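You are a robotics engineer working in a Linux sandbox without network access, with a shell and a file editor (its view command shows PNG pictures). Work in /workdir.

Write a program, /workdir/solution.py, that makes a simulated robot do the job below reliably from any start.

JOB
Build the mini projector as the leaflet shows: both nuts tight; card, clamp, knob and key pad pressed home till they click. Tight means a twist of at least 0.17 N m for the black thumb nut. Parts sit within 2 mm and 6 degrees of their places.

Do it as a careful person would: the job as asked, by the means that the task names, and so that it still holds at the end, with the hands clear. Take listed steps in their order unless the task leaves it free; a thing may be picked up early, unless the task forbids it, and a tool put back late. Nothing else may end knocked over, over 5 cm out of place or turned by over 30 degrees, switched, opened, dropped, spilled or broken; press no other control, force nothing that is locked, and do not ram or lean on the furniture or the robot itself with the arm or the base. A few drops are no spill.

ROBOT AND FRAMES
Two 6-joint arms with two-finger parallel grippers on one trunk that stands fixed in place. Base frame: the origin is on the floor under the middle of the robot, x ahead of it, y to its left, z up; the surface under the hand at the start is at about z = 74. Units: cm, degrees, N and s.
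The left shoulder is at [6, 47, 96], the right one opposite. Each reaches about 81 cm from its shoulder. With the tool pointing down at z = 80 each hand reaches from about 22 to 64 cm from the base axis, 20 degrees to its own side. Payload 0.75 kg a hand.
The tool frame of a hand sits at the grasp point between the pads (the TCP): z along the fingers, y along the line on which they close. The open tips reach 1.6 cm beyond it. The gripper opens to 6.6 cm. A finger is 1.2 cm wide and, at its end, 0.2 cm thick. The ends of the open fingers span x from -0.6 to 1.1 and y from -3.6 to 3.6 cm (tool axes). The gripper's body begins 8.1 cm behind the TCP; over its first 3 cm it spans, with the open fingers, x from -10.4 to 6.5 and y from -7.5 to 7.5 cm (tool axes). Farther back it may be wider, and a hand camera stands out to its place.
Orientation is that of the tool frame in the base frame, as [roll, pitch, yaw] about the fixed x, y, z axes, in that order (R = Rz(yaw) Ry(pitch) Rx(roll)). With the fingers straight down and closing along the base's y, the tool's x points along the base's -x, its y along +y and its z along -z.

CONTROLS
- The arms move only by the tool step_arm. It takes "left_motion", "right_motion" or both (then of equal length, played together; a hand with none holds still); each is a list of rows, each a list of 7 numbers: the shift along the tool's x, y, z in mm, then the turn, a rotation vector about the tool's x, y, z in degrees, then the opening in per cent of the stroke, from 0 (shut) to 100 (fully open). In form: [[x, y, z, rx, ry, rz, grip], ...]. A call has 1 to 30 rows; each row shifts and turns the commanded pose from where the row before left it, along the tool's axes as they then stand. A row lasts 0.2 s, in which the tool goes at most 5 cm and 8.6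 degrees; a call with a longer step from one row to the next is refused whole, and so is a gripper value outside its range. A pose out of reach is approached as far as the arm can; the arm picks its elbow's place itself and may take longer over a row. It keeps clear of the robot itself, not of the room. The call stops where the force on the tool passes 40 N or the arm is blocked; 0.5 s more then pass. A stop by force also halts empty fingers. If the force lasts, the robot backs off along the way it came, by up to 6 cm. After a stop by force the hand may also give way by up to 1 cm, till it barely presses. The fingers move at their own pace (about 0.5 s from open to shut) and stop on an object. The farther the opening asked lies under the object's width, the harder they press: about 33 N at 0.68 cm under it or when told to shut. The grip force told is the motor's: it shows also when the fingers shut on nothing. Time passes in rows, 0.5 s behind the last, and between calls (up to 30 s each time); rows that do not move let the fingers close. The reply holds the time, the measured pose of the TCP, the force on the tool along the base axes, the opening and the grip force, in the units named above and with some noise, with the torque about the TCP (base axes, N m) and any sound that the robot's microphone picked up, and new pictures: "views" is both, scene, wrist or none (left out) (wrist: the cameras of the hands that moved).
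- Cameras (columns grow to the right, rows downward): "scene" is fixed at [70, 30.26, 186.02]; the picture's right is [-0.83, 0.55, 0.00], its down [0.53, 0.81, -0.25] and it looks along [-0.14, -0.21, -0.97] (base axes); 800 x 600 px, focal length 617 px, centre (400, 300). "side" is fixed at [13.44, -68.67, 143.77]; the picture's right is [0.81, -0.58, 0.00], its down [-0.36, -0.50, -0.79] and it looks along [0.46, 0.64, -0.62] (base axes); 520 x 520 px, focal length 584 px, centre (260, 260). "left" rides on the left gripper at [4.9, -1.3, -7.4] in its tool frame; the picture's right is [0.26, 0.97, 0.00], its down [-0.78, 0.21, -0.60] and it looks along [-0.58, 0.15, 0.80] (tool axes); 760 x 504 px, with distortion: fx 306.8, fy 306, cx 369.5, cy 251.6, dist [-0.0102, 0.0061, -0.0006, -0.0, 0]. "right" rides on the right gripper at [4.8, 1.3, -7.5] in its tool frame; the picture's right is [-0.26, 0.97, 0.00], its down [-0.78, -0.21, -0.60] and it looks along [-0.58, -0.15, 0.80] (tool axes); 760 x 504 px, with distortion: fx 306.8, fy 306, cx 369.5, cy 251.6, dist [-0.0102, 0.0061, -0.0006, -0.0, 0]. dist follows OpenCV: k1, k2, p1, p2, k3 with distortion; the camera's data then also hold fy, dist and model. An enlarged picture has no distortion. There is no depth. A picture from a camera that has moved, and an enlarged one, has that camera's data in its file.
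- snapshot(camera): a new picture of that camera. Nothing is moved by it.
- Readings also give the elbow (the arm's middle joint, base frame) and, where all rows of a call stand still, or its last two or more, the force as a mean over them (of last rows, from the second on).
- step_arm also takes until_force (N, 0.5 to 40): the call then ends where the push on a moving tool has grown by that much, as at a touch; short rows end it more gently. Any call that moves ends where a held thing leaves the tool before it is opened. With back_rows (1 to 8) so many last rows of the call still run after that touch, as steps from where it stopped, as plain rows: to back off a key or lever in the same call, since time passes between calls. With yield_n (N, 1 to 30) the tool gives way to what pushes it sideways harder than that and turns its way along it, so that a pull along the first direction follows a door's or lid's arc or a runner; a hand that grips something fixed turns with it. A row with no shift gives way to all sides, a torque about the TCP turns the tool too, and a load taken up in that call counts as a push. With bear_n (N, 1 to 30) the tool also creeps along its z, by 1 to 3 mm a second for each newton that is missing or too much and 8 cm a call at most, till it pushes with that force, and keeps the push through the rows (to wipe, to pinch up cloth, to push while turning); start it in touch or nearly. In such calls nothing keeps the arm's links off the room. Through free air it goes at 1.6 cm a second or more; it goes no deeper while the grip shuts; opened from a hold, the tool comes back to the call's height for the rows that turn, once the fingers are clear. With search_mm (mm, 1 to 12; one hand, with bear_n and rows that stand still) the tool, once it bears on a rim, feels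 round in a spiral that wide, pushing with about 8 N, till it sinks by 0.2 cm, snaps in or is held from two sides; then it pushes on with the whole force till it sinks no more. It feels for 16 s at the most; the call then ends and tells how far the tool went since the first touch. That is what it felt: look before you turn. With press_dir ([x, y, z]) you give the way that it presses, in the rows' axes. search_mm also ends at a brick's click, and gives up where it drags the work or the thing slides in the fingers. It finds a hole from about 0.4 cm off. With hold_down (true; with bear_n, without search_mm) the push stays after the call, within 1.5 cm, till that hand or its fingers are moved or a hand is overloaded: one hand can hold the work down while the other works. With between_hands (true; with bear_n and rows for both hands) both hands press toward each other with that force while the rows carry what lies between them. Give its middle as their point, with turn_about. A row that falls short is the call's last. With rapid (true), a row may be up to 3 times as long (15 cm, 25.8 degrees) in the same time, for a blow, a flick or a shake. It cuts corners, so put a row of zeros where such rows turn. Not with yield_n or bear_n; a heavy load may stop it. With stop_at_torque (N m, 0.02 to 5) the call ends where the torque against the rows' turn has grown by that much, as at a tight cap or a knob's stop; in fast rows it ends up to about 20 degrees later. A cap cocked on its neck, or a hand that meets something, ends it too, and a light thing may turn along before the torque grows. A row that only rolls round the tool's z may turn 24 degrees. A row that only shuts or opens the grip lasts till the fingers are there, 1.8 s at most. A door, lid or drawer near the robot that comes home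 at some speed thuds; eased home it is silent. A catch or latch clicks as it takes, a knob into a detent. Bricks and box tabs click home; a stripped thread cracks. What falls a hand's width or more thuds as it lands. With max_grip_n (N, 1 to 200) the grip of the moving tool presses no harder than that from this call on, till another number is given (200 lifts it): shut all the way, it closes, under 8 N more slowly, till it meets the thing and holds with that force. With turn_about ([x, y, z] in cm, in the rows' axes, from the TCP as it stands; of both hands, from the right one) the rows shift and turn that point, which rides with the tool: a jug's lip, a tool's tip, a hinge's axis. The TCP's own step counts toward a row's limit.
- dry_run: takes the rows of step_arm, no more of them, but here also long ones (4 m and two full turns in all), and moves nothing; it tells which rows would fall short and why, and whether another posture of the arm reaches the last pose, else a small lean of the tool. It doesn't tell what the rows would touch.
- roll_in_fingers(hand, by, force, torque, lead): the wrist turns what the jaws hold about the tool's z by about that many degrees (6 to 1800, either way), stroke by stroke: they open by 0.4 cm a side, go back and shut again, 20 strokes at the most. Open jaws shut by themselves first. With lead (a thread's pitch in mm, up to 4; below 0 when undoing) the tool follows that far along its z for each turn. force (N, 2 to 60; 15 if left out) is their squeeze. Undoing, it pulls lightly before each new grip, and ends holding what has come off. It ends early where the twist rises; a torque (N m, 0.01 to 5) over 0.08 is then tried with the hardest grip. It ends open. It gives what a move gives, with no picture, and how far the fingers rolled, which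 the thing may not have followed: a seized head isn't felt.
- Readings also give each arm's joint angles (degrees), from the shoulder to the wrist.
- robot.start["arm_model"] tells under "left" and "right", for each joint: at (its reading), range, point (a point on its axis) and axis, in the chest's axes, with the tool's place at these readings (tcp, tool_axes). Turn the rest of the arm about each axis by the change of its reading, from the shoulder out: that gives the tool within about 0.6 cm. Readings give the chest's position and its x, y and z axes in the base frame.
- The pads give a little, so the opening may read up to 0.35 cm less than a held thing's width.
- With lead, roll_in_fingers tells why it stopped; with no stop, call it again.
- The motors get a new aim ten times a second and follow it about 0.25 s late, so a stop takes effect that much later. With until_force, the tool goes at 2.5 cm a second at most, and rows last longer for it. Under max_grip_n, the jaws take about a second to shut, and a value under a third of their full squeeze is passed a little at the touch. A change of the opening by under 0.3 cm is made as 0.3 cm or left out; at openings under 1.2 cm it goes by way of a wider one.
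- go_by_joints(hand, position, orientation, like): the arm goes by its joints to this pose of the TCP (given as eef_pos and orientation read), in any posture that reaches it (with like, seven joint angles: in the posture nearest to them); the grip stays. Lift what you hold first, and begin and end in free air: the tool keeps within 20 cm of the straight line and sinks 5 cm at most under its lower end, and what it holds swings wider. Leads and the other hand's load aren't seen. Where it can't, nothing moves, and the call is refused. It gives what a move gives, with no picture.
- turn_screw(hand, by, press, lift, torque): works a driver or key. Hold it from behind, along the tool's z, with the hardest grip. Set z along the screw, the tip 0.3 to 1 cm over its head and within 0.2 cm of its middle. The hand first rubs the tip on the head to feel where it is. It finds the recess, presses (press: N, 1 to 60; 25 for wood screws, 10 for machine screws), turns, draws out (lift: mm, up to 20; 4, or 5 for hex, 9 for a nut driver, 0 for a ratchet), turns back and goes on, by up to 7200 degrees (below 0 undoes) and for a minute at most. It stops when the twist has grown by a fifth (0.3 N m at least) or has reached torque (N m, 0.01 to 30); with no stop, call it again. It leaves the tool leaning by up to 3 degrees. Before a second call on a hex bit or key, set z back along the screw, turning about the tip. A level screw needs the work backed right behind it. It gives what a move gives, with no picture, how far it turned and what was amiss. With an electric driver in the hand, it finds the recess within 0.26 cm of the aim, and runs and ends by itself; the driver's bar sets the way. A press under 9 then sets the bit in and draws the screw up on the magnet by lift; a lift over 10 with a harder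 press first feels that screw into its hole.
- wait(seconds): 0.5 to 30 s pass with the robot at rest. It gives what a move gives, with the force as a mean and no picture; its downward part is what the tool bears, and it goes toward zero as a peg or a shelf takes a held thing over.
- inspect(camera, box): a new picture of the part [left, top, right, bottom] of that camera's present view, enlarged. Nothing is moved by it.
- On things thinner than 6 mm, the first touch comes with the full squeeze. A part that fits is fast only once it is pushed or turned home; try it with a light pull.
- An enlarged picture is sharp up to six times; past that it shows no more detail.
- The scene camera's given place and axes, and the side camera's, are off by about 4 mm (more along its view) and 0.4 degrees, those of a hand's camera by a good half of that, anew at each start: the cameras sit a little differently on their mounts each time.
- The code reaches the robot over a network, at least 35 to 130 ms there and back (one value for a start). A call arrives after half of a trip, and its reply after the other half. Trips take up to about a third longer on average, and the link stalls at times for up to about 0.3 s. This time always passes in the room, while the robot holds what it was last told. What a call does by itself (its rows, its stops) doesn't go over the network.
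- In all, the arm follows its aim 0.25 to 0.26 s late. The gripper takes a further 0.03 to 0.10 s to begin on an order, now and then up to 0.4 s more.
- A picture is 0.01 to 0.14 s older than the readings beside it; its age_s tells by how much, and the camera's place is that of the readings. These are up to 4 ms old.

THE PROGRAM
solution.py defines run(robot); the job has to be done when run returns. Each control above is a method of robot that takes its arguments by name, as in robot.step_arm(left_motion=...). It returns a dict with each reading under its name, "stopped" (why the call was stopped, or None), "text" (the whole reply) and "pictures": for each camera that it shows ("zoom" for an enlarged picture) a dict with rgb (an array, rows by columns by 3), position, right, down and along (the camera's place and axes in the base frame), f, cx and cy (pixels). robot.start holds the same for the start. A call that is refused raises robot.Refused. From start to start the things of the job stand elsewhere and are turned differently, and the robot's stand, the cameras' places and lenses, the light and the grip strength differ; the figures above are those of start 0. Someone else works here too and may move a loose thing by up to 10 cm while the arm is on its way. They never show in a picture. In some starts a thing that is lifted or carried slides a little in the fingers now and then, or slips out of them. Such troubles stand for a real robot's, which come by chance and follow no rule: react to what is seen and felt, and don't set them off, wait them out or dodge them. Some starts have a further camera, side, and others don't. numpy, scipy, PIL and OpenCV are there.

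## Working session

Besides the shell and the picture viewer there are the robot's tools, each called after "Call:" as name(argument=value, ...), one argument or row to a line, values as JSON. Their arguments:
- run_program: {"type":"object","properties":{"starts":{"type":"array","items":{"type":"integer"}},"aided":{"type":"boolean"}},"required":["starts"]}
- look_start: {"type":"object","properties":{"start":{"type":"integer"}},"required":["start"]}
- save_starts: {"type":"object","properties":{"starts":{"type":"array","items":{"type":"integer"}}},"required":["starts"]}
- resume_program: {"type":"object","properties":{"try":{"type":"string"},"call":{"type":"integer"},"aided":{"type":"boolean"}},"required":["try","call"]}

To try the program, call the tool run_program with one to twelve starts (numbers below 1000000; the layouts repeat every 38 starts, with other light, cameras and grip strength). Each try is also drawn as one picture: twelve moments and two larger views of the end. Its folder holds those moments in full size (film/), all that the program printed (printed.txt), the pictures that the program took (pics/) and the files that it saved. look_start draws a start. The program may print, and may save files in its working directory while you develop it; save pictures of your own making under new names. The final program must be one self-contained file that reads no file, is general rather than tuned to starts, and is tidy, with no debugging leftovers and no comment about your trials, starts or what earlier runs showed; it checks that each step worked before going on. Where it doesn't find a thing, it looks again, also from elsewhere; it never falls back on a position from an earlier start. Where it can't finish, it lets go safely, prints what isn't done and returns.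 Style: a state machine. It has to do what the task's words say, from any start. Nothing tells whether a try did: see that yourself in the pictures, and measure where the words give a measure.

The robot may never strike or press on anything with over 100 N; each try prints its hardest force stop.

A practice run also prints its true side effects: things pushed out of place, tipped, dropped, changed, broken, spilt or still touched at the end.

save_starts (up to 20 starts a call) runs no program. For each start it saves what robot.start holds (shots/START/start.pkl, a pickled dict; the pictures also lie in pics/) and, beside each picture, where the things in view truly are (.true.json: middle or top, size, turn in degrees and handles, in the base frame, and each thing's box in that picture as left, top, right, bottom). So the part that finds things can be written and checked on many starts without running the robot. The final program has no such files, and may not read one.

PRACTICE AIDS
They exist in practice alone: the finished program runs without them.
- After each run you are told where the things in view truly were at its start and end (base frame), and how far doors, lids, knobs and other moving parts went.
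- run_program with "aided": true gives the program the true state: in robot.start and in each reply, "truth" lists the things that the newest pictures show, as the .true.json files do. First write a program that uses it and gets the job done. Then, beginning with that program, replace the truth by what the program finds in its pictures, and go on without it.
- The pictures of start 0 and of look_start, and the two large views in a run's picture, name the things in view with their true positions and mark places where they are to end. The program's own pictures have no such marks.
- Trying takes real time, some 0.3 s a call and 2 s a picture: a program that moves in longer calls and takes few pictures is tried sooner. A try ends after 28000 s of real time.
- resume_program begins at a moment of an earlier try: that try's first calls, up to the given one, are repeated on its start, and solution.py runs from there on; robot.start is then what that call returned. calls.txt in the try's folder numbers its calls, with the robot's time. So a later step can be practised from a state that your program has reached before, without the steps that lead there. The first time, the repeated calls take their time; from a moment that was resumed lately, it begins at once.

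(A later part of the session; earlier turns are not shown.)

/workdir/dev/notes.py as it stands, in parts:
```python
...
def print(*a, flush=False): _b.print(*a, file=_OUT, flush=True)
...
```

View /tmp/s.png

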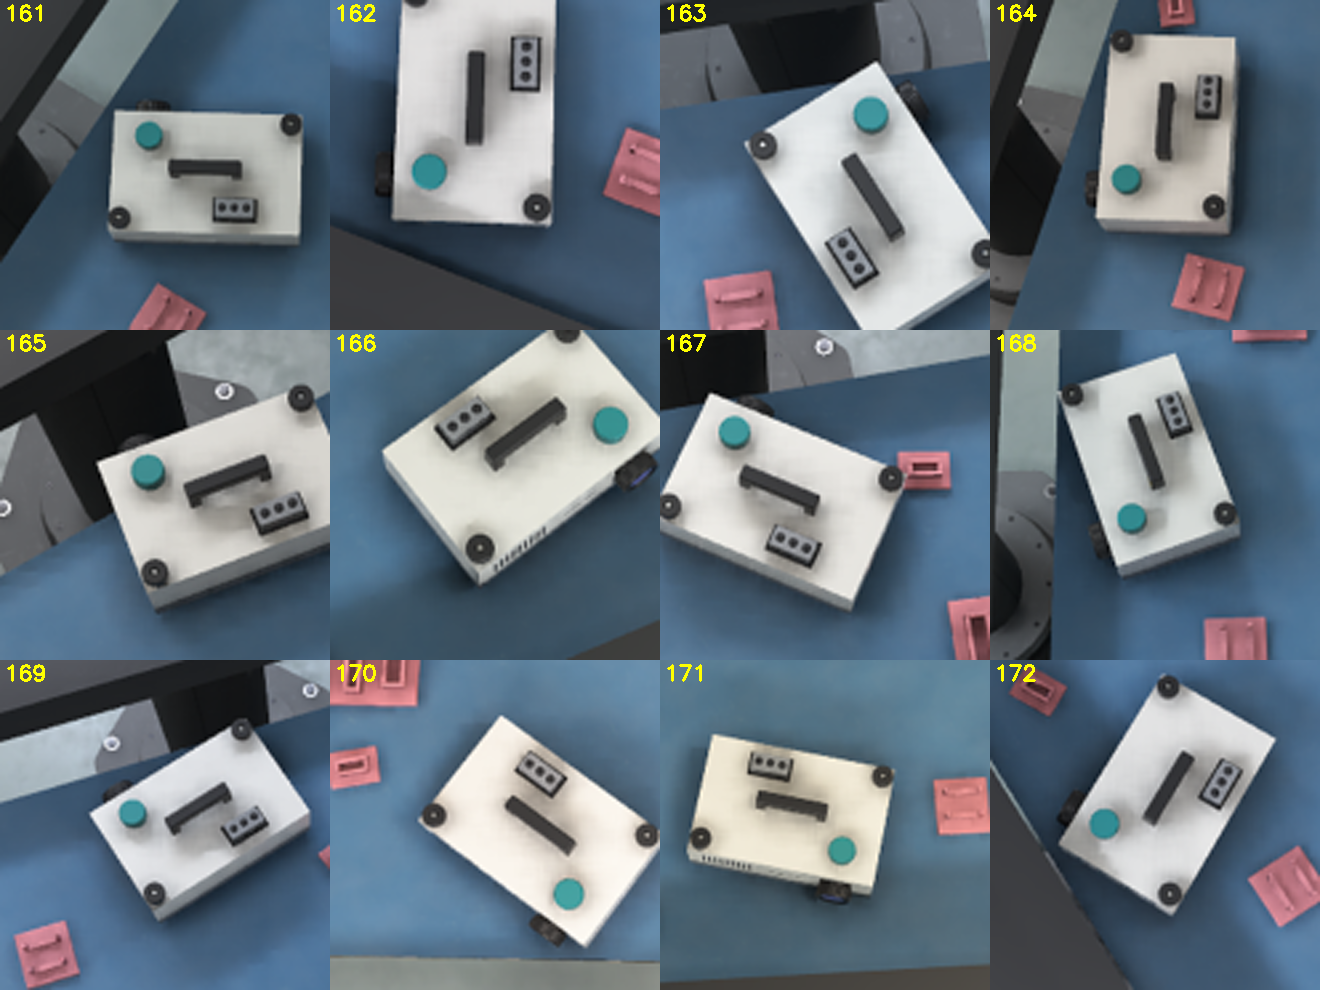

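```bash
cd /workdir && head -c 1200 runs/072_start172/calls.txt; echo; wc -l runs/072_start172/calls.txt; grep -n "stop_at_torque\|snap\|stopped\|short" runs/072_start172/calls.txt | cut -c1-220 | head -70; cat runs/072_start172/printed.txt
```

```text
1 2.8 s go_by_joints
2 6.0 s go_by_joints
3 6.1 s inspect
4 6.8 s inspect
5 7.9 s inspect
6 8.9 s inspect
7 10.0 s inspect
8 11.3 s inspect
9 12.2 s inspect
10 13.6 s inspect
11 14.7 s inspect
12 15.7 s inspect
13 16.7 s inspect
14 18.1 s inspect
15 18.9 s inspect
16 19.9 s inspect
17 20.9 s inspect
18 21.8 s inspect
19 23.1 s inspect
20 24.1 s inspect
21 31.1 s step_arm
22 33.9 s step_arm
23 33.9 s inspect
24 37.5 s step_arm
25 37.6 s inspect
26 41.4 s step_arm
27 41.4 s inspect
28 47.8 s step_arm
29 47.9 s inspect
30 56.0 s step_arm
31 56.1 s inspect
32 67.2 s step_arm
33 67.3 s inspect
34 67.4 s inspect
35 70.0 s step_arm
36 70.0 s inspect
37 71.3 s step_arm
38 72.6 s step_arm
39 73.8 s step_arm
40 76.1 s step_arm
41 78.1 s step_arm
42 78.1 s inspect
43 78.3 s inspect
44 80.5 s step_arm
45 81.7 s step_arm
46 82.6 s step_arm
47 84.4 s step_arm
48 86.8 s step_arm
49 93.7 s step_arm
50 96.7 s step_arm
51 103.3 s step_arm
52 105.5 s step_arm
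53 105.5 s inspect
54 109.3 s step_arm
55 109.4 s inspect
56 112.9 s step_arm
57 113.0 s inspect
58 118.3 s step_arm
59 118.3 s inspect
60 118.6 s inspect
61 120.2 s step_arm
62 120.3 s inspect
63 121.6 s step_arm
64 125.8 s step_arm
65 126.9 s 
750 runs/072_start172/calls.txt
screw: the nut is not tight yet
screw: the nut is not tight yet
the projector is built
```

```bash
cd /workdir && sed -n 1,223p src/55_arm.py
```

```text
# ---------------------------------------------------------------- arms

RUN_IN = 1.2


class Trouble(Exception):
    """A step did not work out; the state machine looks again and retries."""


class Shortfall(Trouble):
    """An arm could not reach a pose, and went as near to it as it could."""


def pose_of(reply, hand):
    T = shift(*reply[hand + "_eef_pos"])
    T[:3, :3] = Rotation.from_euler("xyz", reply[hand + "_orientation"], degrees=True).as_matrix()
    return T


def line(A, B, step=2.5):
    """Poses from A (left out) to B, slowing toward the end."""
    distance, angle = gap(A, B)
    count = math.ceil(1.5 * max(distance / step, angle / 6.0, 0.1))
    return [blend(A, B, 1 - (1 - (i + 1) / count) ** 1.5) for i in range(count)]


class Arm:
    """Moves the true tool pose, making up for the joints' offsets, sag and friction."""

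    SAG = np.array([0.0, -0.115, -0.14, -0.8, -0.8, 0.0])
    FRICTION = np.array([0.25, 0.7, 0.4, 0.12, 0.15, 0.3])
    STICKY = np.array([0.2, 0.2, 0.2, 0.06, 0.06, 0.3])
    RUN_UP = np.array([0.35, 0.4, 0.35, 0.25, 0.25, 0.6])
    STIFFNESS = np.array([2.0, 4.3, 2.1, 0.43, 1.0, 0.3])
    WRIST = np.array([0, 0, 0, 1, 1, 1])
    FLEX = spread(0.025, 0.025, 0.1, 0.06)

    def __init__(self, robot, belief, hand):
        self.robot, self.hand = robot, hand
        self.joints = Joints(belief, hand)
        self.tool = Frame(belief, self.joints, np.eye(4), self.FLEX)
        self.aim, self.grip, self.heard = None, FULL_OPENING, ""
        self.way, self.bias, self.error = np.ones(6), np.zeros(3), np.zeros(3)
        self.slant, self.height, self.up = np.zeros(6), 0.0, UP
        self.calibrated = self.parked = False
        self.adrift = True
        self.take(robot.start)
        self.mount = inv(pose_of(robot.start, hand)) @ camera_pose(robot.start["pictures"][hand])
        self.camera = Frame(belief, self.tool, self.mount, spread(0.2, 0.25, 0.15, 0.15))

    @property
    def pose(self):
        return self.tool.pose

    @property
    def roll(self):
        return MIRROR[self.hand] * self.joints.read[5]

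    def shoulder_torque(self, weight):
        """What the shoulder has to bear (N m) with this weight (N) in the hand."""
        return gravity_torques(self.hand, self.joints.read)[1] - weight * jacobian(self.hand, self.joints.read)[2, 1] / 100

    def hand_items(self):
        return [(jaws(round(self.opening, 1)), self.pose), (PALM, self.pose)]

    def link_items(self):
        frames = link_frames(self.hand, self.joints.read)
        return [(UPPER_LINK, frames[1]), (FORE_LINK, frames[2])]

    def take(self, reply):
        """Notes a reply. Returns why the call did not go as asked, if so; the commanded pose is then only roughly known."""
        self.reply, self.opening = reply, reply[self.hand + "_opening"]
        self.twist = -pose_of(reply, self.hand)[:3, 2] @ reply[self.hand + "_wrist_torque"]
        self.heard += reply["text"]
        read = inverse(self.hand, pose_of(reply, self.hand))
        told = np.delete(reply[self.hand + "_joint angles"], 2)
        self.follow(read if np.abs(read - told).max() < 3 else told)
        halt = reply["stopped"] or ("fell short of its reach" if "out of reach" in reply["text"] else None)
        if halt:
            self.lose_aim()
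        return halt

    def lose_aim(self):
        sag = self.SAG * gravity_torques(self.hand, self.joints.read)
        self.aim = forward(self.hand, self.joints.read + sag - np.clip(sag, -self.FRICTION, self.FRICTION))
        self.bias, self.adrift = np.zeros(3), True

    def follow(self, read):
        before = self.joints.pose
        self.joints.take(read)
        distance, angle = gap(before, self.joints.pose)
        keep = math.exp(-distance / 25 - angle / 60)
        self.tool.fade(keep, self.FLEX)
        self.tool.local = from_twist(keep * to_twist(self.tool.local))

    def angles(self, pose):
        """The joint readings at which the tool truly has this pose."""
        q = inverse(self.hand, pose @ inv(self.tool.local))
        if np.isnan(q).any():
            raise Trouble("a pose is out of reach")
        return q - self.joints.offsets - Joints.BENDING * gravity_torques(self.hand, q)

    def aim_for(self, q):
        """The pose to command so that the joints, turning the way they do, come to rest at these readings."""
        return shift(*self.bias) @ forward(self.hand, q + self.SAG * gravity_torques(self.hand, q) + self.FRICTION * self.way)

    def row(self, step):
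        self.aim = self.aim @ from_twist(step)
        return [*step[:3] * 10, *step[3:] / DEG, min(100.0, 100 * self.grip / FULL_OPENING)]

    def rows_to(self, aims):
        rows = []
        for target in aims:
            distance, angle = gap(self.aim, target)
            for left in range(math.ceil(max(distance / 4.8, angle / 8.3, 0.5)), 0, -1):
                rows.append(self.row(to_twist(inv(self.aim) @ target) / left))
        return rows

    def roll_rows(self, degrees, pace):
        count = math.ceil(abs(degrees) / pace)
        return [self.row(np.r_[0, 0, 0, 0, 0, degrees / count * DEG]) for _ in range(count)]

    def play(self, rows, **options):
        """Runs rows; returns why they were stopped, if they were."""
        self.parked = False
        for first in range(0, len(rows), 30):
            motion = {self.hand + "_motion": np.array(rows[first:first + 30]).tolist()}
            halt = self.take(self.robot.step_arm(**motion, **options))
            if halt:
                return halt
        return None

    def send(self, aims, **options):
        halt = self.play(self.rows_to(aims), **options)
        if halt:
            raise (Trouble if self.reply["stopped"] else Shortfall)("the %s arm %s" % (self.hand, halt))

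    def jump(self, pose):
        """Goes by the joints through free air. That makes the commanded pose known again, as it is not after a stop."""
        q, self.bias = self.angles(pose), np.zeros(3)
        aim = self.aim_for(q)
        angles = Rotation.from_matrix(aim[:3, :3]).as_euler("xyz", degrees=True)
        reply = self.robot.go_by_joints(hand=self.hand, position=aim[:3, 3].tolist(), orientation=angles.tolist(),
                                        like=np.insert(q, 2, 0).tolist())
        self.aim, self.adrift = aim, False
        self.take(reply)

    def aims_along(self, path):
        """Commands for a path of joint readings. A joint that would have to turn back only a little stays."""
        expected, aims = self.joints.read, []
        for q in path:
            moves = ((q - expected) * self.way > 0) | (np.abs(q - expected) > self.STICKY)
            self.way = np.where(moves, np.sign(q - expected), self.way)
            expected = np.where(moves, q, expected)
            aims.append(self.aim_for(expected))
        return aims

    def glide(self, poses, **options):
        """Follows true tool poses."""
        self.send(self.aims_along([self.angles(pose) for pose in poses]), **options)

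    def leaning(self, pose, force):
        """The command that keeps the tool at a pose while it bears straight down with this force."""
        q = self.angles(pose)
        torques = -force * jacobian(self.hand, q)[2] / 100
        self.way = np.where(np.abs(torques) > 0.3 * self.STIFFNESS * self.FRICTION, np.sign(torques), self.way)
        return self.aim_for(q + torques / self.STIFFNESS)

    def slanted(self, gate, height):
        return self.angles(raised(gate, height, self.up)) - np.clip(height / RUN_IN, 0, 1.4) * self.slant

    def line_up(self, gate, path, scale=1.0, up=UP):
        """Follows a path to above a gate pose and starts down toward it. Each joint gets a run-up, so that it
        keeps turning one way from here on and its friction stays the same."""
        self.up, natural = up, self.angles(gate) - self.angles(raised(gate, RUN_IN, up))
        way = np.where(np.abs(natural) > 0.06, np.sign(natural), self.way)
        self.slant, self.height = scale * way * np.maximum(self.RUN_UP - np.abs(natural), 0), 1.5 * RUN_IN
        aims = self.aims_along([self.angles(pose) - 1.4 * self.slant for pose in path + [raised(gate, self.height, up)]])
        self.way = way
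        self.creep(gate, RUN_IN, 0.8, aims)
        if np.linalg.norm(self.error) > 2.2:
            self.lose_aim()
            raise Trouble("the %s hand is not where it was sent" % self.hand)

    def creep(self, gate, height, gain=0.0, lead=(), **options):
        """Sinks to this height over the gate, and learns with this gain how far the tool falls short of its aim."""
        heights = np.linspace(self.height, height, 1 + max(2, math.ceil(abs(self.height - height) / 0.35)))[1:]
        self.height = height
        self.send([*lead] + [self.aim_for(self.slanted(gate, h)) for h in heights], **options)
        self.error = forward(self.hand, self.slanted(gate, height))[:3, 3] - forward(self.hand, self.joints.read)[:3, 3]
        note("servo", self, self.error)
        if np.linalg.norm(self.error) < (1.2 if lead else 0.7):
            self.bias = np.clip(self.bias + gain * self.error, -0.9, 0.9)

    def settle(self, pose):
        """Makes up for most of what the tool misses a pose by, but for no more than a few millimetres."""
        error = self.angles(pose) - self.joints.read
        error *= min(0.8, 0.4 / max(1e-6, np.linalg.norm(self.miss(pose))))
        way = np.where(np.abs(error) > self.STICKY, np.sign(error), self.way)
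        change = np.where(error * way > 0, error, 0) + self.FRICTION * (way - self.way)
        self.way = way
        self.send([forward(self.hand, inverse(self.hand, self.aim) + change)] * 2)
        note("servo", self, self.miss(pose))

    def rock(self, pose, force, size):
        """Bears down at a pose while the wrist circles the tips by up to size (cm) and twists them to and fro."""
        q = inverse(self.hand, self.leaning(pose, force)) - self.FRICTION * self.way * self.WRIST
        self.way, aims = self.way * (1 - self.WRIST), []
        for k, share in enumerate(np.r_[np.linspace(0.25, 1, 7), np.ones(6), 0.7, 0.4, 0]):
            swing = np.array([0, 0, 0, math.cos(k), math.sin(k), math.sin(1.4 * k)])
            reach = self.FRICTION + size / DEG / np.array([1, 1, 1, HAND_LENGTH * max(0.5, math.sin(q[4] * DEG)), HAND_LENGTH, 5.5])
            aims.append(forward(self.hand, q + share * swing * reach))
        self.send(aims)

    def miss(self, pose, point=(0, 0, TIP)):
        """How far a point that rides on the tool is from where this tool pose would put it."""
        return apply(pose, point) - apply(self.pose, point)

    def set_grip(self, opening, **options):
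        self.grip = min(max(opening, 0.0), FULL_OPENING)
        self.send([self.aim] * 2, **options)
```

```bash
cd /workdir && awk 'NR>=540{printf "%s:%s%s ", $1, $2, ($4=="inspect"?"i":($4=="step_arm"?"":"J"))}' runs/072_start172/calls.txt | fold -w 200; echo; ls runs/072_start172/pics | wc -l; grep -c inspect runs/072_start172/calls.txt; cat dev/picsheet.py; grep inspect runs/072_start172/calls.txt | awk '{print NR": call "$1" t="$2}' | tail -62 | tr '\n' ';'
```

```text
540:908.9 541:912.3 542:912.3i 543:913.4 544:914.3 545:915.5 546:922.0 547:923.6 548:926.9 549:927.0i 550:928.0 551:929.8 552:930.7 553:931.8 554:938.4 555:944.1 556:944.2i 557:944.3i 558:946.1 559:95
2.7 560:958.5 561:958.5i 562:961.5 563:961.5i 564:962.6 565:963.5 566:964.5 567:965.4 568:966.6 569:972.6 570:973.9 571:975.3 572:976.4 573:978.0 574:978.0i 575:980.6J 576:984.3 577:984.4i 578:984.5i 
579:986.9 580:987.0i 581:988.2 582:989.6 583:991.2 584:993.6 585:995.8 586:995.8i 587:995.9i 588:998.1 589:999.3 590:1000.2 591:1001.4 592:1003.7 593:1006.3 594:1012.9 595:1016.0 596:1022.6 597:1025.1
 598:1025.2i 599:1025.3i 600:1027.7 601:1027.8i 602:1029.0 603:1030.3 604:1031.3 605:1033.0 606:1035.3 607:1037.5 608:1037.5i 609:1037.7i 610:1039.9 611:1041.0 612:1042.0 613:1043.7 614:1046.0 615:104
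8.4 616:1048.4i 617:1048.6i 618:1050.6 619:1050.6i 620:1051.9 621:1053.0 622:1054.0 623:1055.6 624:1058.0 625:1061.9 626:1062.0i 627:1063.7 628:1063.7i 629:1064.8 630:1065.8 631:1066.9 632:1070.7 633:
1070.7i 634:1071.7 635:1073.9 636:1075.8 637:1075.9i 638:1077.0 639:1077.9 640:1078.9 641:1080.1 642:1083.4 643:1085.0 644:1088.3 645:1088.4i 646:1089.4 647:1090.3 648:1091.3 649:1092.2 650:1093.6 651
:1096.9 652:1098.1 653:1101.4 654:1101.5i 655:1102.5 656:1103.7 657:1107.0 658:1108.2 659:1111.5 660:1111.6i 661:1112.7 662:1113.6 663:1114.8 664:1118.1 665:1120.5 666:1123.8 667:1123.9i 668:1125.0 66
9:1125.9 670:1126.8 671:1127.8 672:1128.9 673:1132.3 674:1133.4 675:1136.8 676:1136.8i 677:1137.9 678:1138.8 679:1139.8 680:1141.0 681:1147.5 682:1149.9 683:1153.2 684:1153.3i 685:1154.3 686:1155.2 68
7:1156.2 688:1157.3 689:1162.8 690:1164.1 691:1165.2 692:1166.8 693:1166.8i 694:1167.7J 695:1174.3 696:1176.9 697:1183.3 698:1183.3i 699:1183.4i 700:1185.4 701:1185.4i 702:1186.6 703:1188.0 704:1188.9
 705:1189.9 706:1191.5 707:1193.9 708:1199.2 709:1199.3i 710:1201.2 711:1201.2i 712:1202.3 713:1203.2 714:1205.1 715:1205.2i 716:1206.2 717:1207.2 718:1208.3 719:1209.3 720:1209.3i 721:1210.3 722:1211
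.0 723:1213.0 724:1214.8 725:1218.6 726:1218.6i 727:1218.8i 728:1220.7 729:1220.8i 730:1222.0 731:1223.4 732:1224.5 733:1226.8 734:1232.5 735:1232.5i 736:1234.4 737:1234.5i 738:1235.6 739:1236.6 740:1
237.7 741:1241.5 742:1241.5i 743:1242.6 744:1243.5 745:1244.5 746:1245.3 747:1246.9 748:1248.5 749:1255.1 750:1258.0 
442
217
# picsheet.py RUN_startN n,n,n... [cols] : the program's own pictures -> /tmp/s.png
import sys,cv2,numpy as np
d='/workdir/runs/%s/pics/'%sys.argv[1]; cols=int(sys.argv[3]) if len(sys.argv)>3 else 4; W=1320//cols; H=W*2//3
def tile(n):
    im=cv2.imread(d+'%03d_zoom.png'%n); im=(255*(im/255.)**.7).astype(np.uint8); t=cv2.resize(im,(W,H),interpolation=cv2.INTER_AREA); cv2.putText(t,str(n),(4,18),0,.6,(0,255,255),2); return t
T=[tile(int(n)) for n in sys.argv[2].split(',')]
while len(T)%cols: T.append(T[0]*0)
cv2.imwrite('/tmp/s.png',np.vstack([np.hstack(T[i:i+cols]) for i in range(0,len(T),cols)]))
156: call 466 t=780.1;157: call 470 t=784.2;158: call 472 t=789.4;159: call 474 t=797.8;160: call 475 t=798.1;161: call 477 t=800.1;162: call 485 t=812.3;163: call 487 t=814.4;164: call 491 t=817.7;165: call 495 t=821.4;166: call 502 t=833.3;167: call 508 t=844.2;168: call 515 t=856.1;169: call 522 t=873.4;170: call 523 t=873.6;171: call 527 t=887.4;172: call 529 t=890.4;173: call 536 t=902.3;174: call 542 t=912.3;175: call 549 t=927.0;176: call 556 t=944.2;177: call 557 t=944.3;178: call 561 t=958.5;179: call 563 t=961.5;180: call 574 t=978.0;181: call 577 t=984.4;182: call 578 t=984.5;183: call 580 t=987.0;184: call 586 t=995.8;185: call 587 t=995.9;186: call 598 t=1025.2;187: call 599 t=1025.3;188: call 601 t=1027.8;189: call 608 t=1037.5;190: call 609 t=1037.7;191: call 616 t=1048.4;192: call 617 t=1048.6;193: call 619 t=1050.6;194: call 626 t=1062.0;195: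 call 628 t=1063.7;196: call 633 t=1070.7;197: call 637 t=1075.9;198: call 645 t=1088.4;199: call 654 t=1101.5;200: call 660 t=1111.6;201: call 667 t=1123.9;202: call 676 t=1136.8;203: call 684 t=1153.3;204: call 693 t=1166.8;205: call 698 t=1183.3;206: call 699 t=1183.4;207: call 701 t=1185.4;208: call 709 t=1199.3;209: call 711 t=1201.2;210: call 715 t=1205.2;211: call 720 t=1209.3;212: call 726 t=1218.6;213: call 727 t=1218.8;214: call 729 t=1220.8;215: call 735 t=1232.5;216: call 737 t=1234.5;217: call 742 t=1241.5;
```

```bash
cd /workdir && export OMP_NUM_THREADS=1 && ls runs/072_start172/pics | tail -4; python dev/picsheet.py 072_start172 164,165,166,167,168,169,170,171,172,173,174,175,176,177,178,179,180,181,182,183 4
```

```text
794_zoom.json
794_zoom.png
799_zoom.json
799_zoom.png[ WARN:0@0.087] global loadsave.cpp:275 findDecoder imread_('/workdir/runs/072_start172/pics/165_zoom.png'): can't open/read file: check file path/integrity
Traceback (most recent call last):
  File "/workdir/dev/picsheet.py", line 6, in <module>
    T=[tile(int(n)) for n in sys.argv[2].split(',')]
       ~~~~^^^^^^^^
  File "/workdir/dev/picsheet.py", line 5, in tile
    im=cv2.imread(d+'%03d_zoom.png'%n); im=(255*(im/255.)**.7).astype(np.uint8); t=cv2.resize(im,(W,H),interpolation=cv2.INTER_AREA); cv2.putText(t,str(n),(4,18),0,.6,(0,255,255),2); return t
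                                                 ~~^~~~~
TypeError: unsupported operand type(s) for /: 'NoneType' and 'float'
```

View /tmp/s.png

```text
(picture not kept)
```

```bash
cd /workdir && export OMP_NUM_THREADS=1 && L=$(ls runs/072_start172/pics | grep zoom.png | cut -c1-3 | sed -n '164,183p' | sed 's/^0*//' | paste -sd,); echo $L; python dev/picsheet.py 072_start172 $L 4
```

```text
540,544,552,558,565,572,573,578,580,587,593,600,608,609,613,615,626,630,631,633
```

View /tmp/s.png

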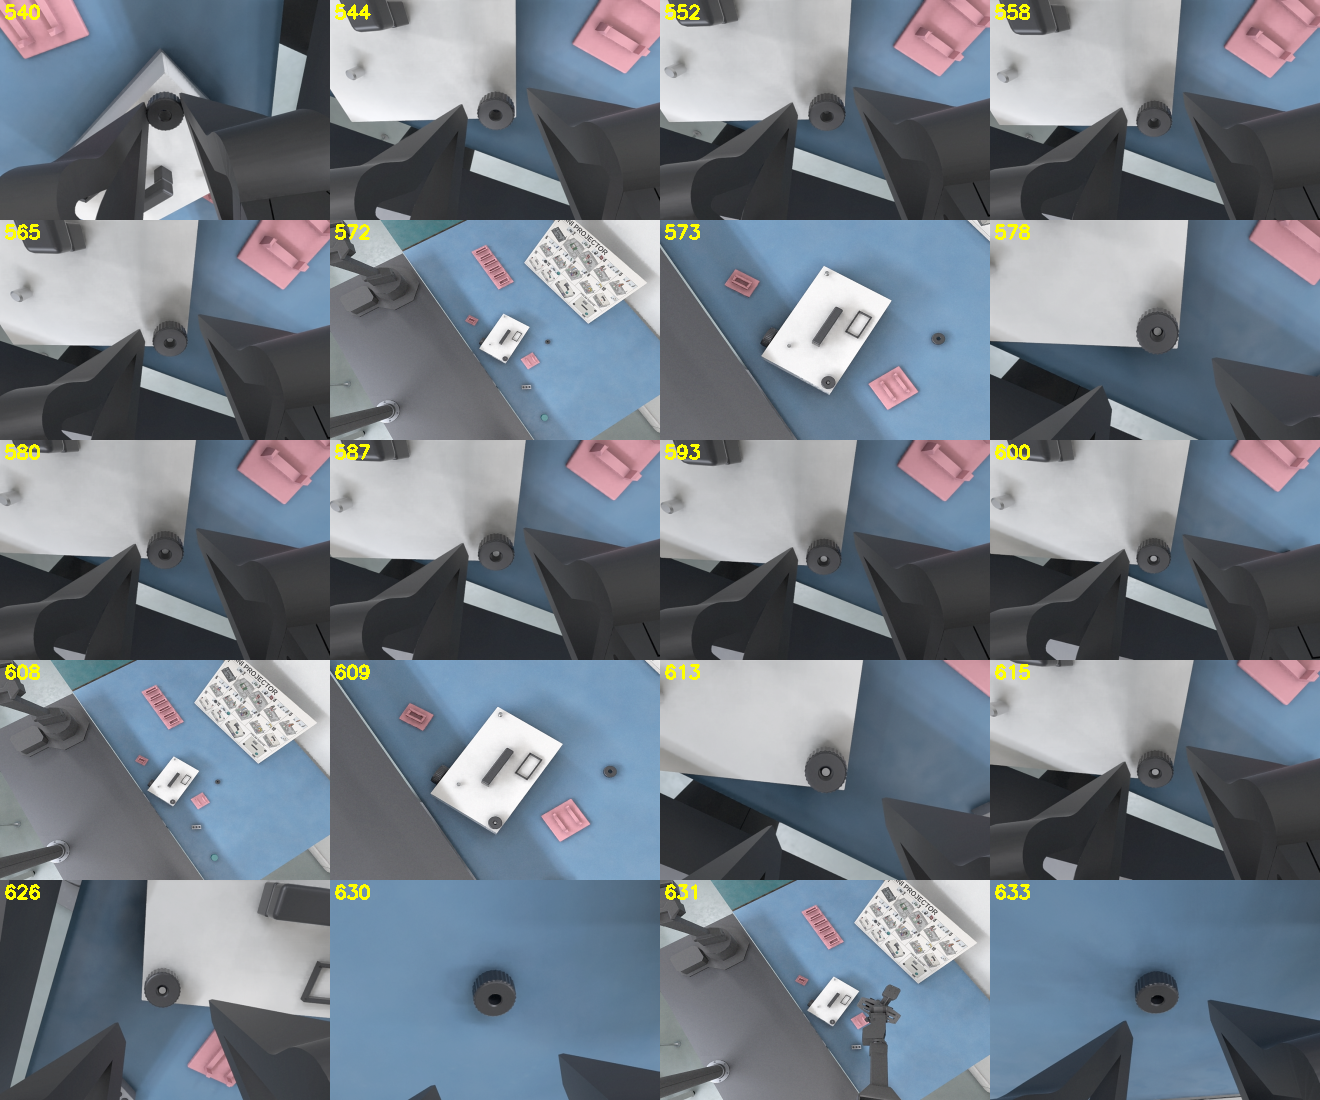

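```bash
cd /workdir && export OMP_NUM_THREADS=1 && cat > dev/callpics.py <<'EOF'
# callpics.py RUN_startN firstcall lastcall [cols] [every] : the program's own pictures between two calls -> /tmp/s.png (labelled by call)
import sys,glob,re,cv2,numpy as np
d='/workdir/runs/%s/'%sys.argv[1]; a,b=int(sys.argv[2]),int(sys.argv[3]); cols=int(sys.argv[4]) if len(sys.argv)>4 else 5; every=int(sys.argv[5]) if len(sys.argv)>5 else 1
W=1320//cols; H=W*2//3
calls=[l.split() for l in open(d+'calls.txt') if 'inspect' in l]; pics=sorted(glob.glob(d+'pics/*_zoom.png'),key=lambda f:int(re.findall(r'(\d+)_zoom',f)[0]))
T=[]
for c,p in list(zip(calls,pics)):
    if a<=int(c[0])<=b:
        im=cv2.imread(p); im=(255*(im/255.)**.7).astype(np.uint8); t=cv2.resize(im,(W,H),interpolation=cv2.INTER_AREA); cv2.putText(t,'c%s p%s'%(c[0],p.split('/')[-1][:-9]),(4,18),0,.55,(0,255,255),2); T.append(t)
T=T[::every]; print(len(T),'pictures')
while len(T)%cols: T.append(T[0]*0)
cv2.imwrite('/tmp/s.png',np.vstack([np.hstack(T[i:i+cols]) for i in range(0,len(T),cols)]))
EOF
python dev/callpics.py 072_start165 480 740 6 2
```

```text
36 pictures
```

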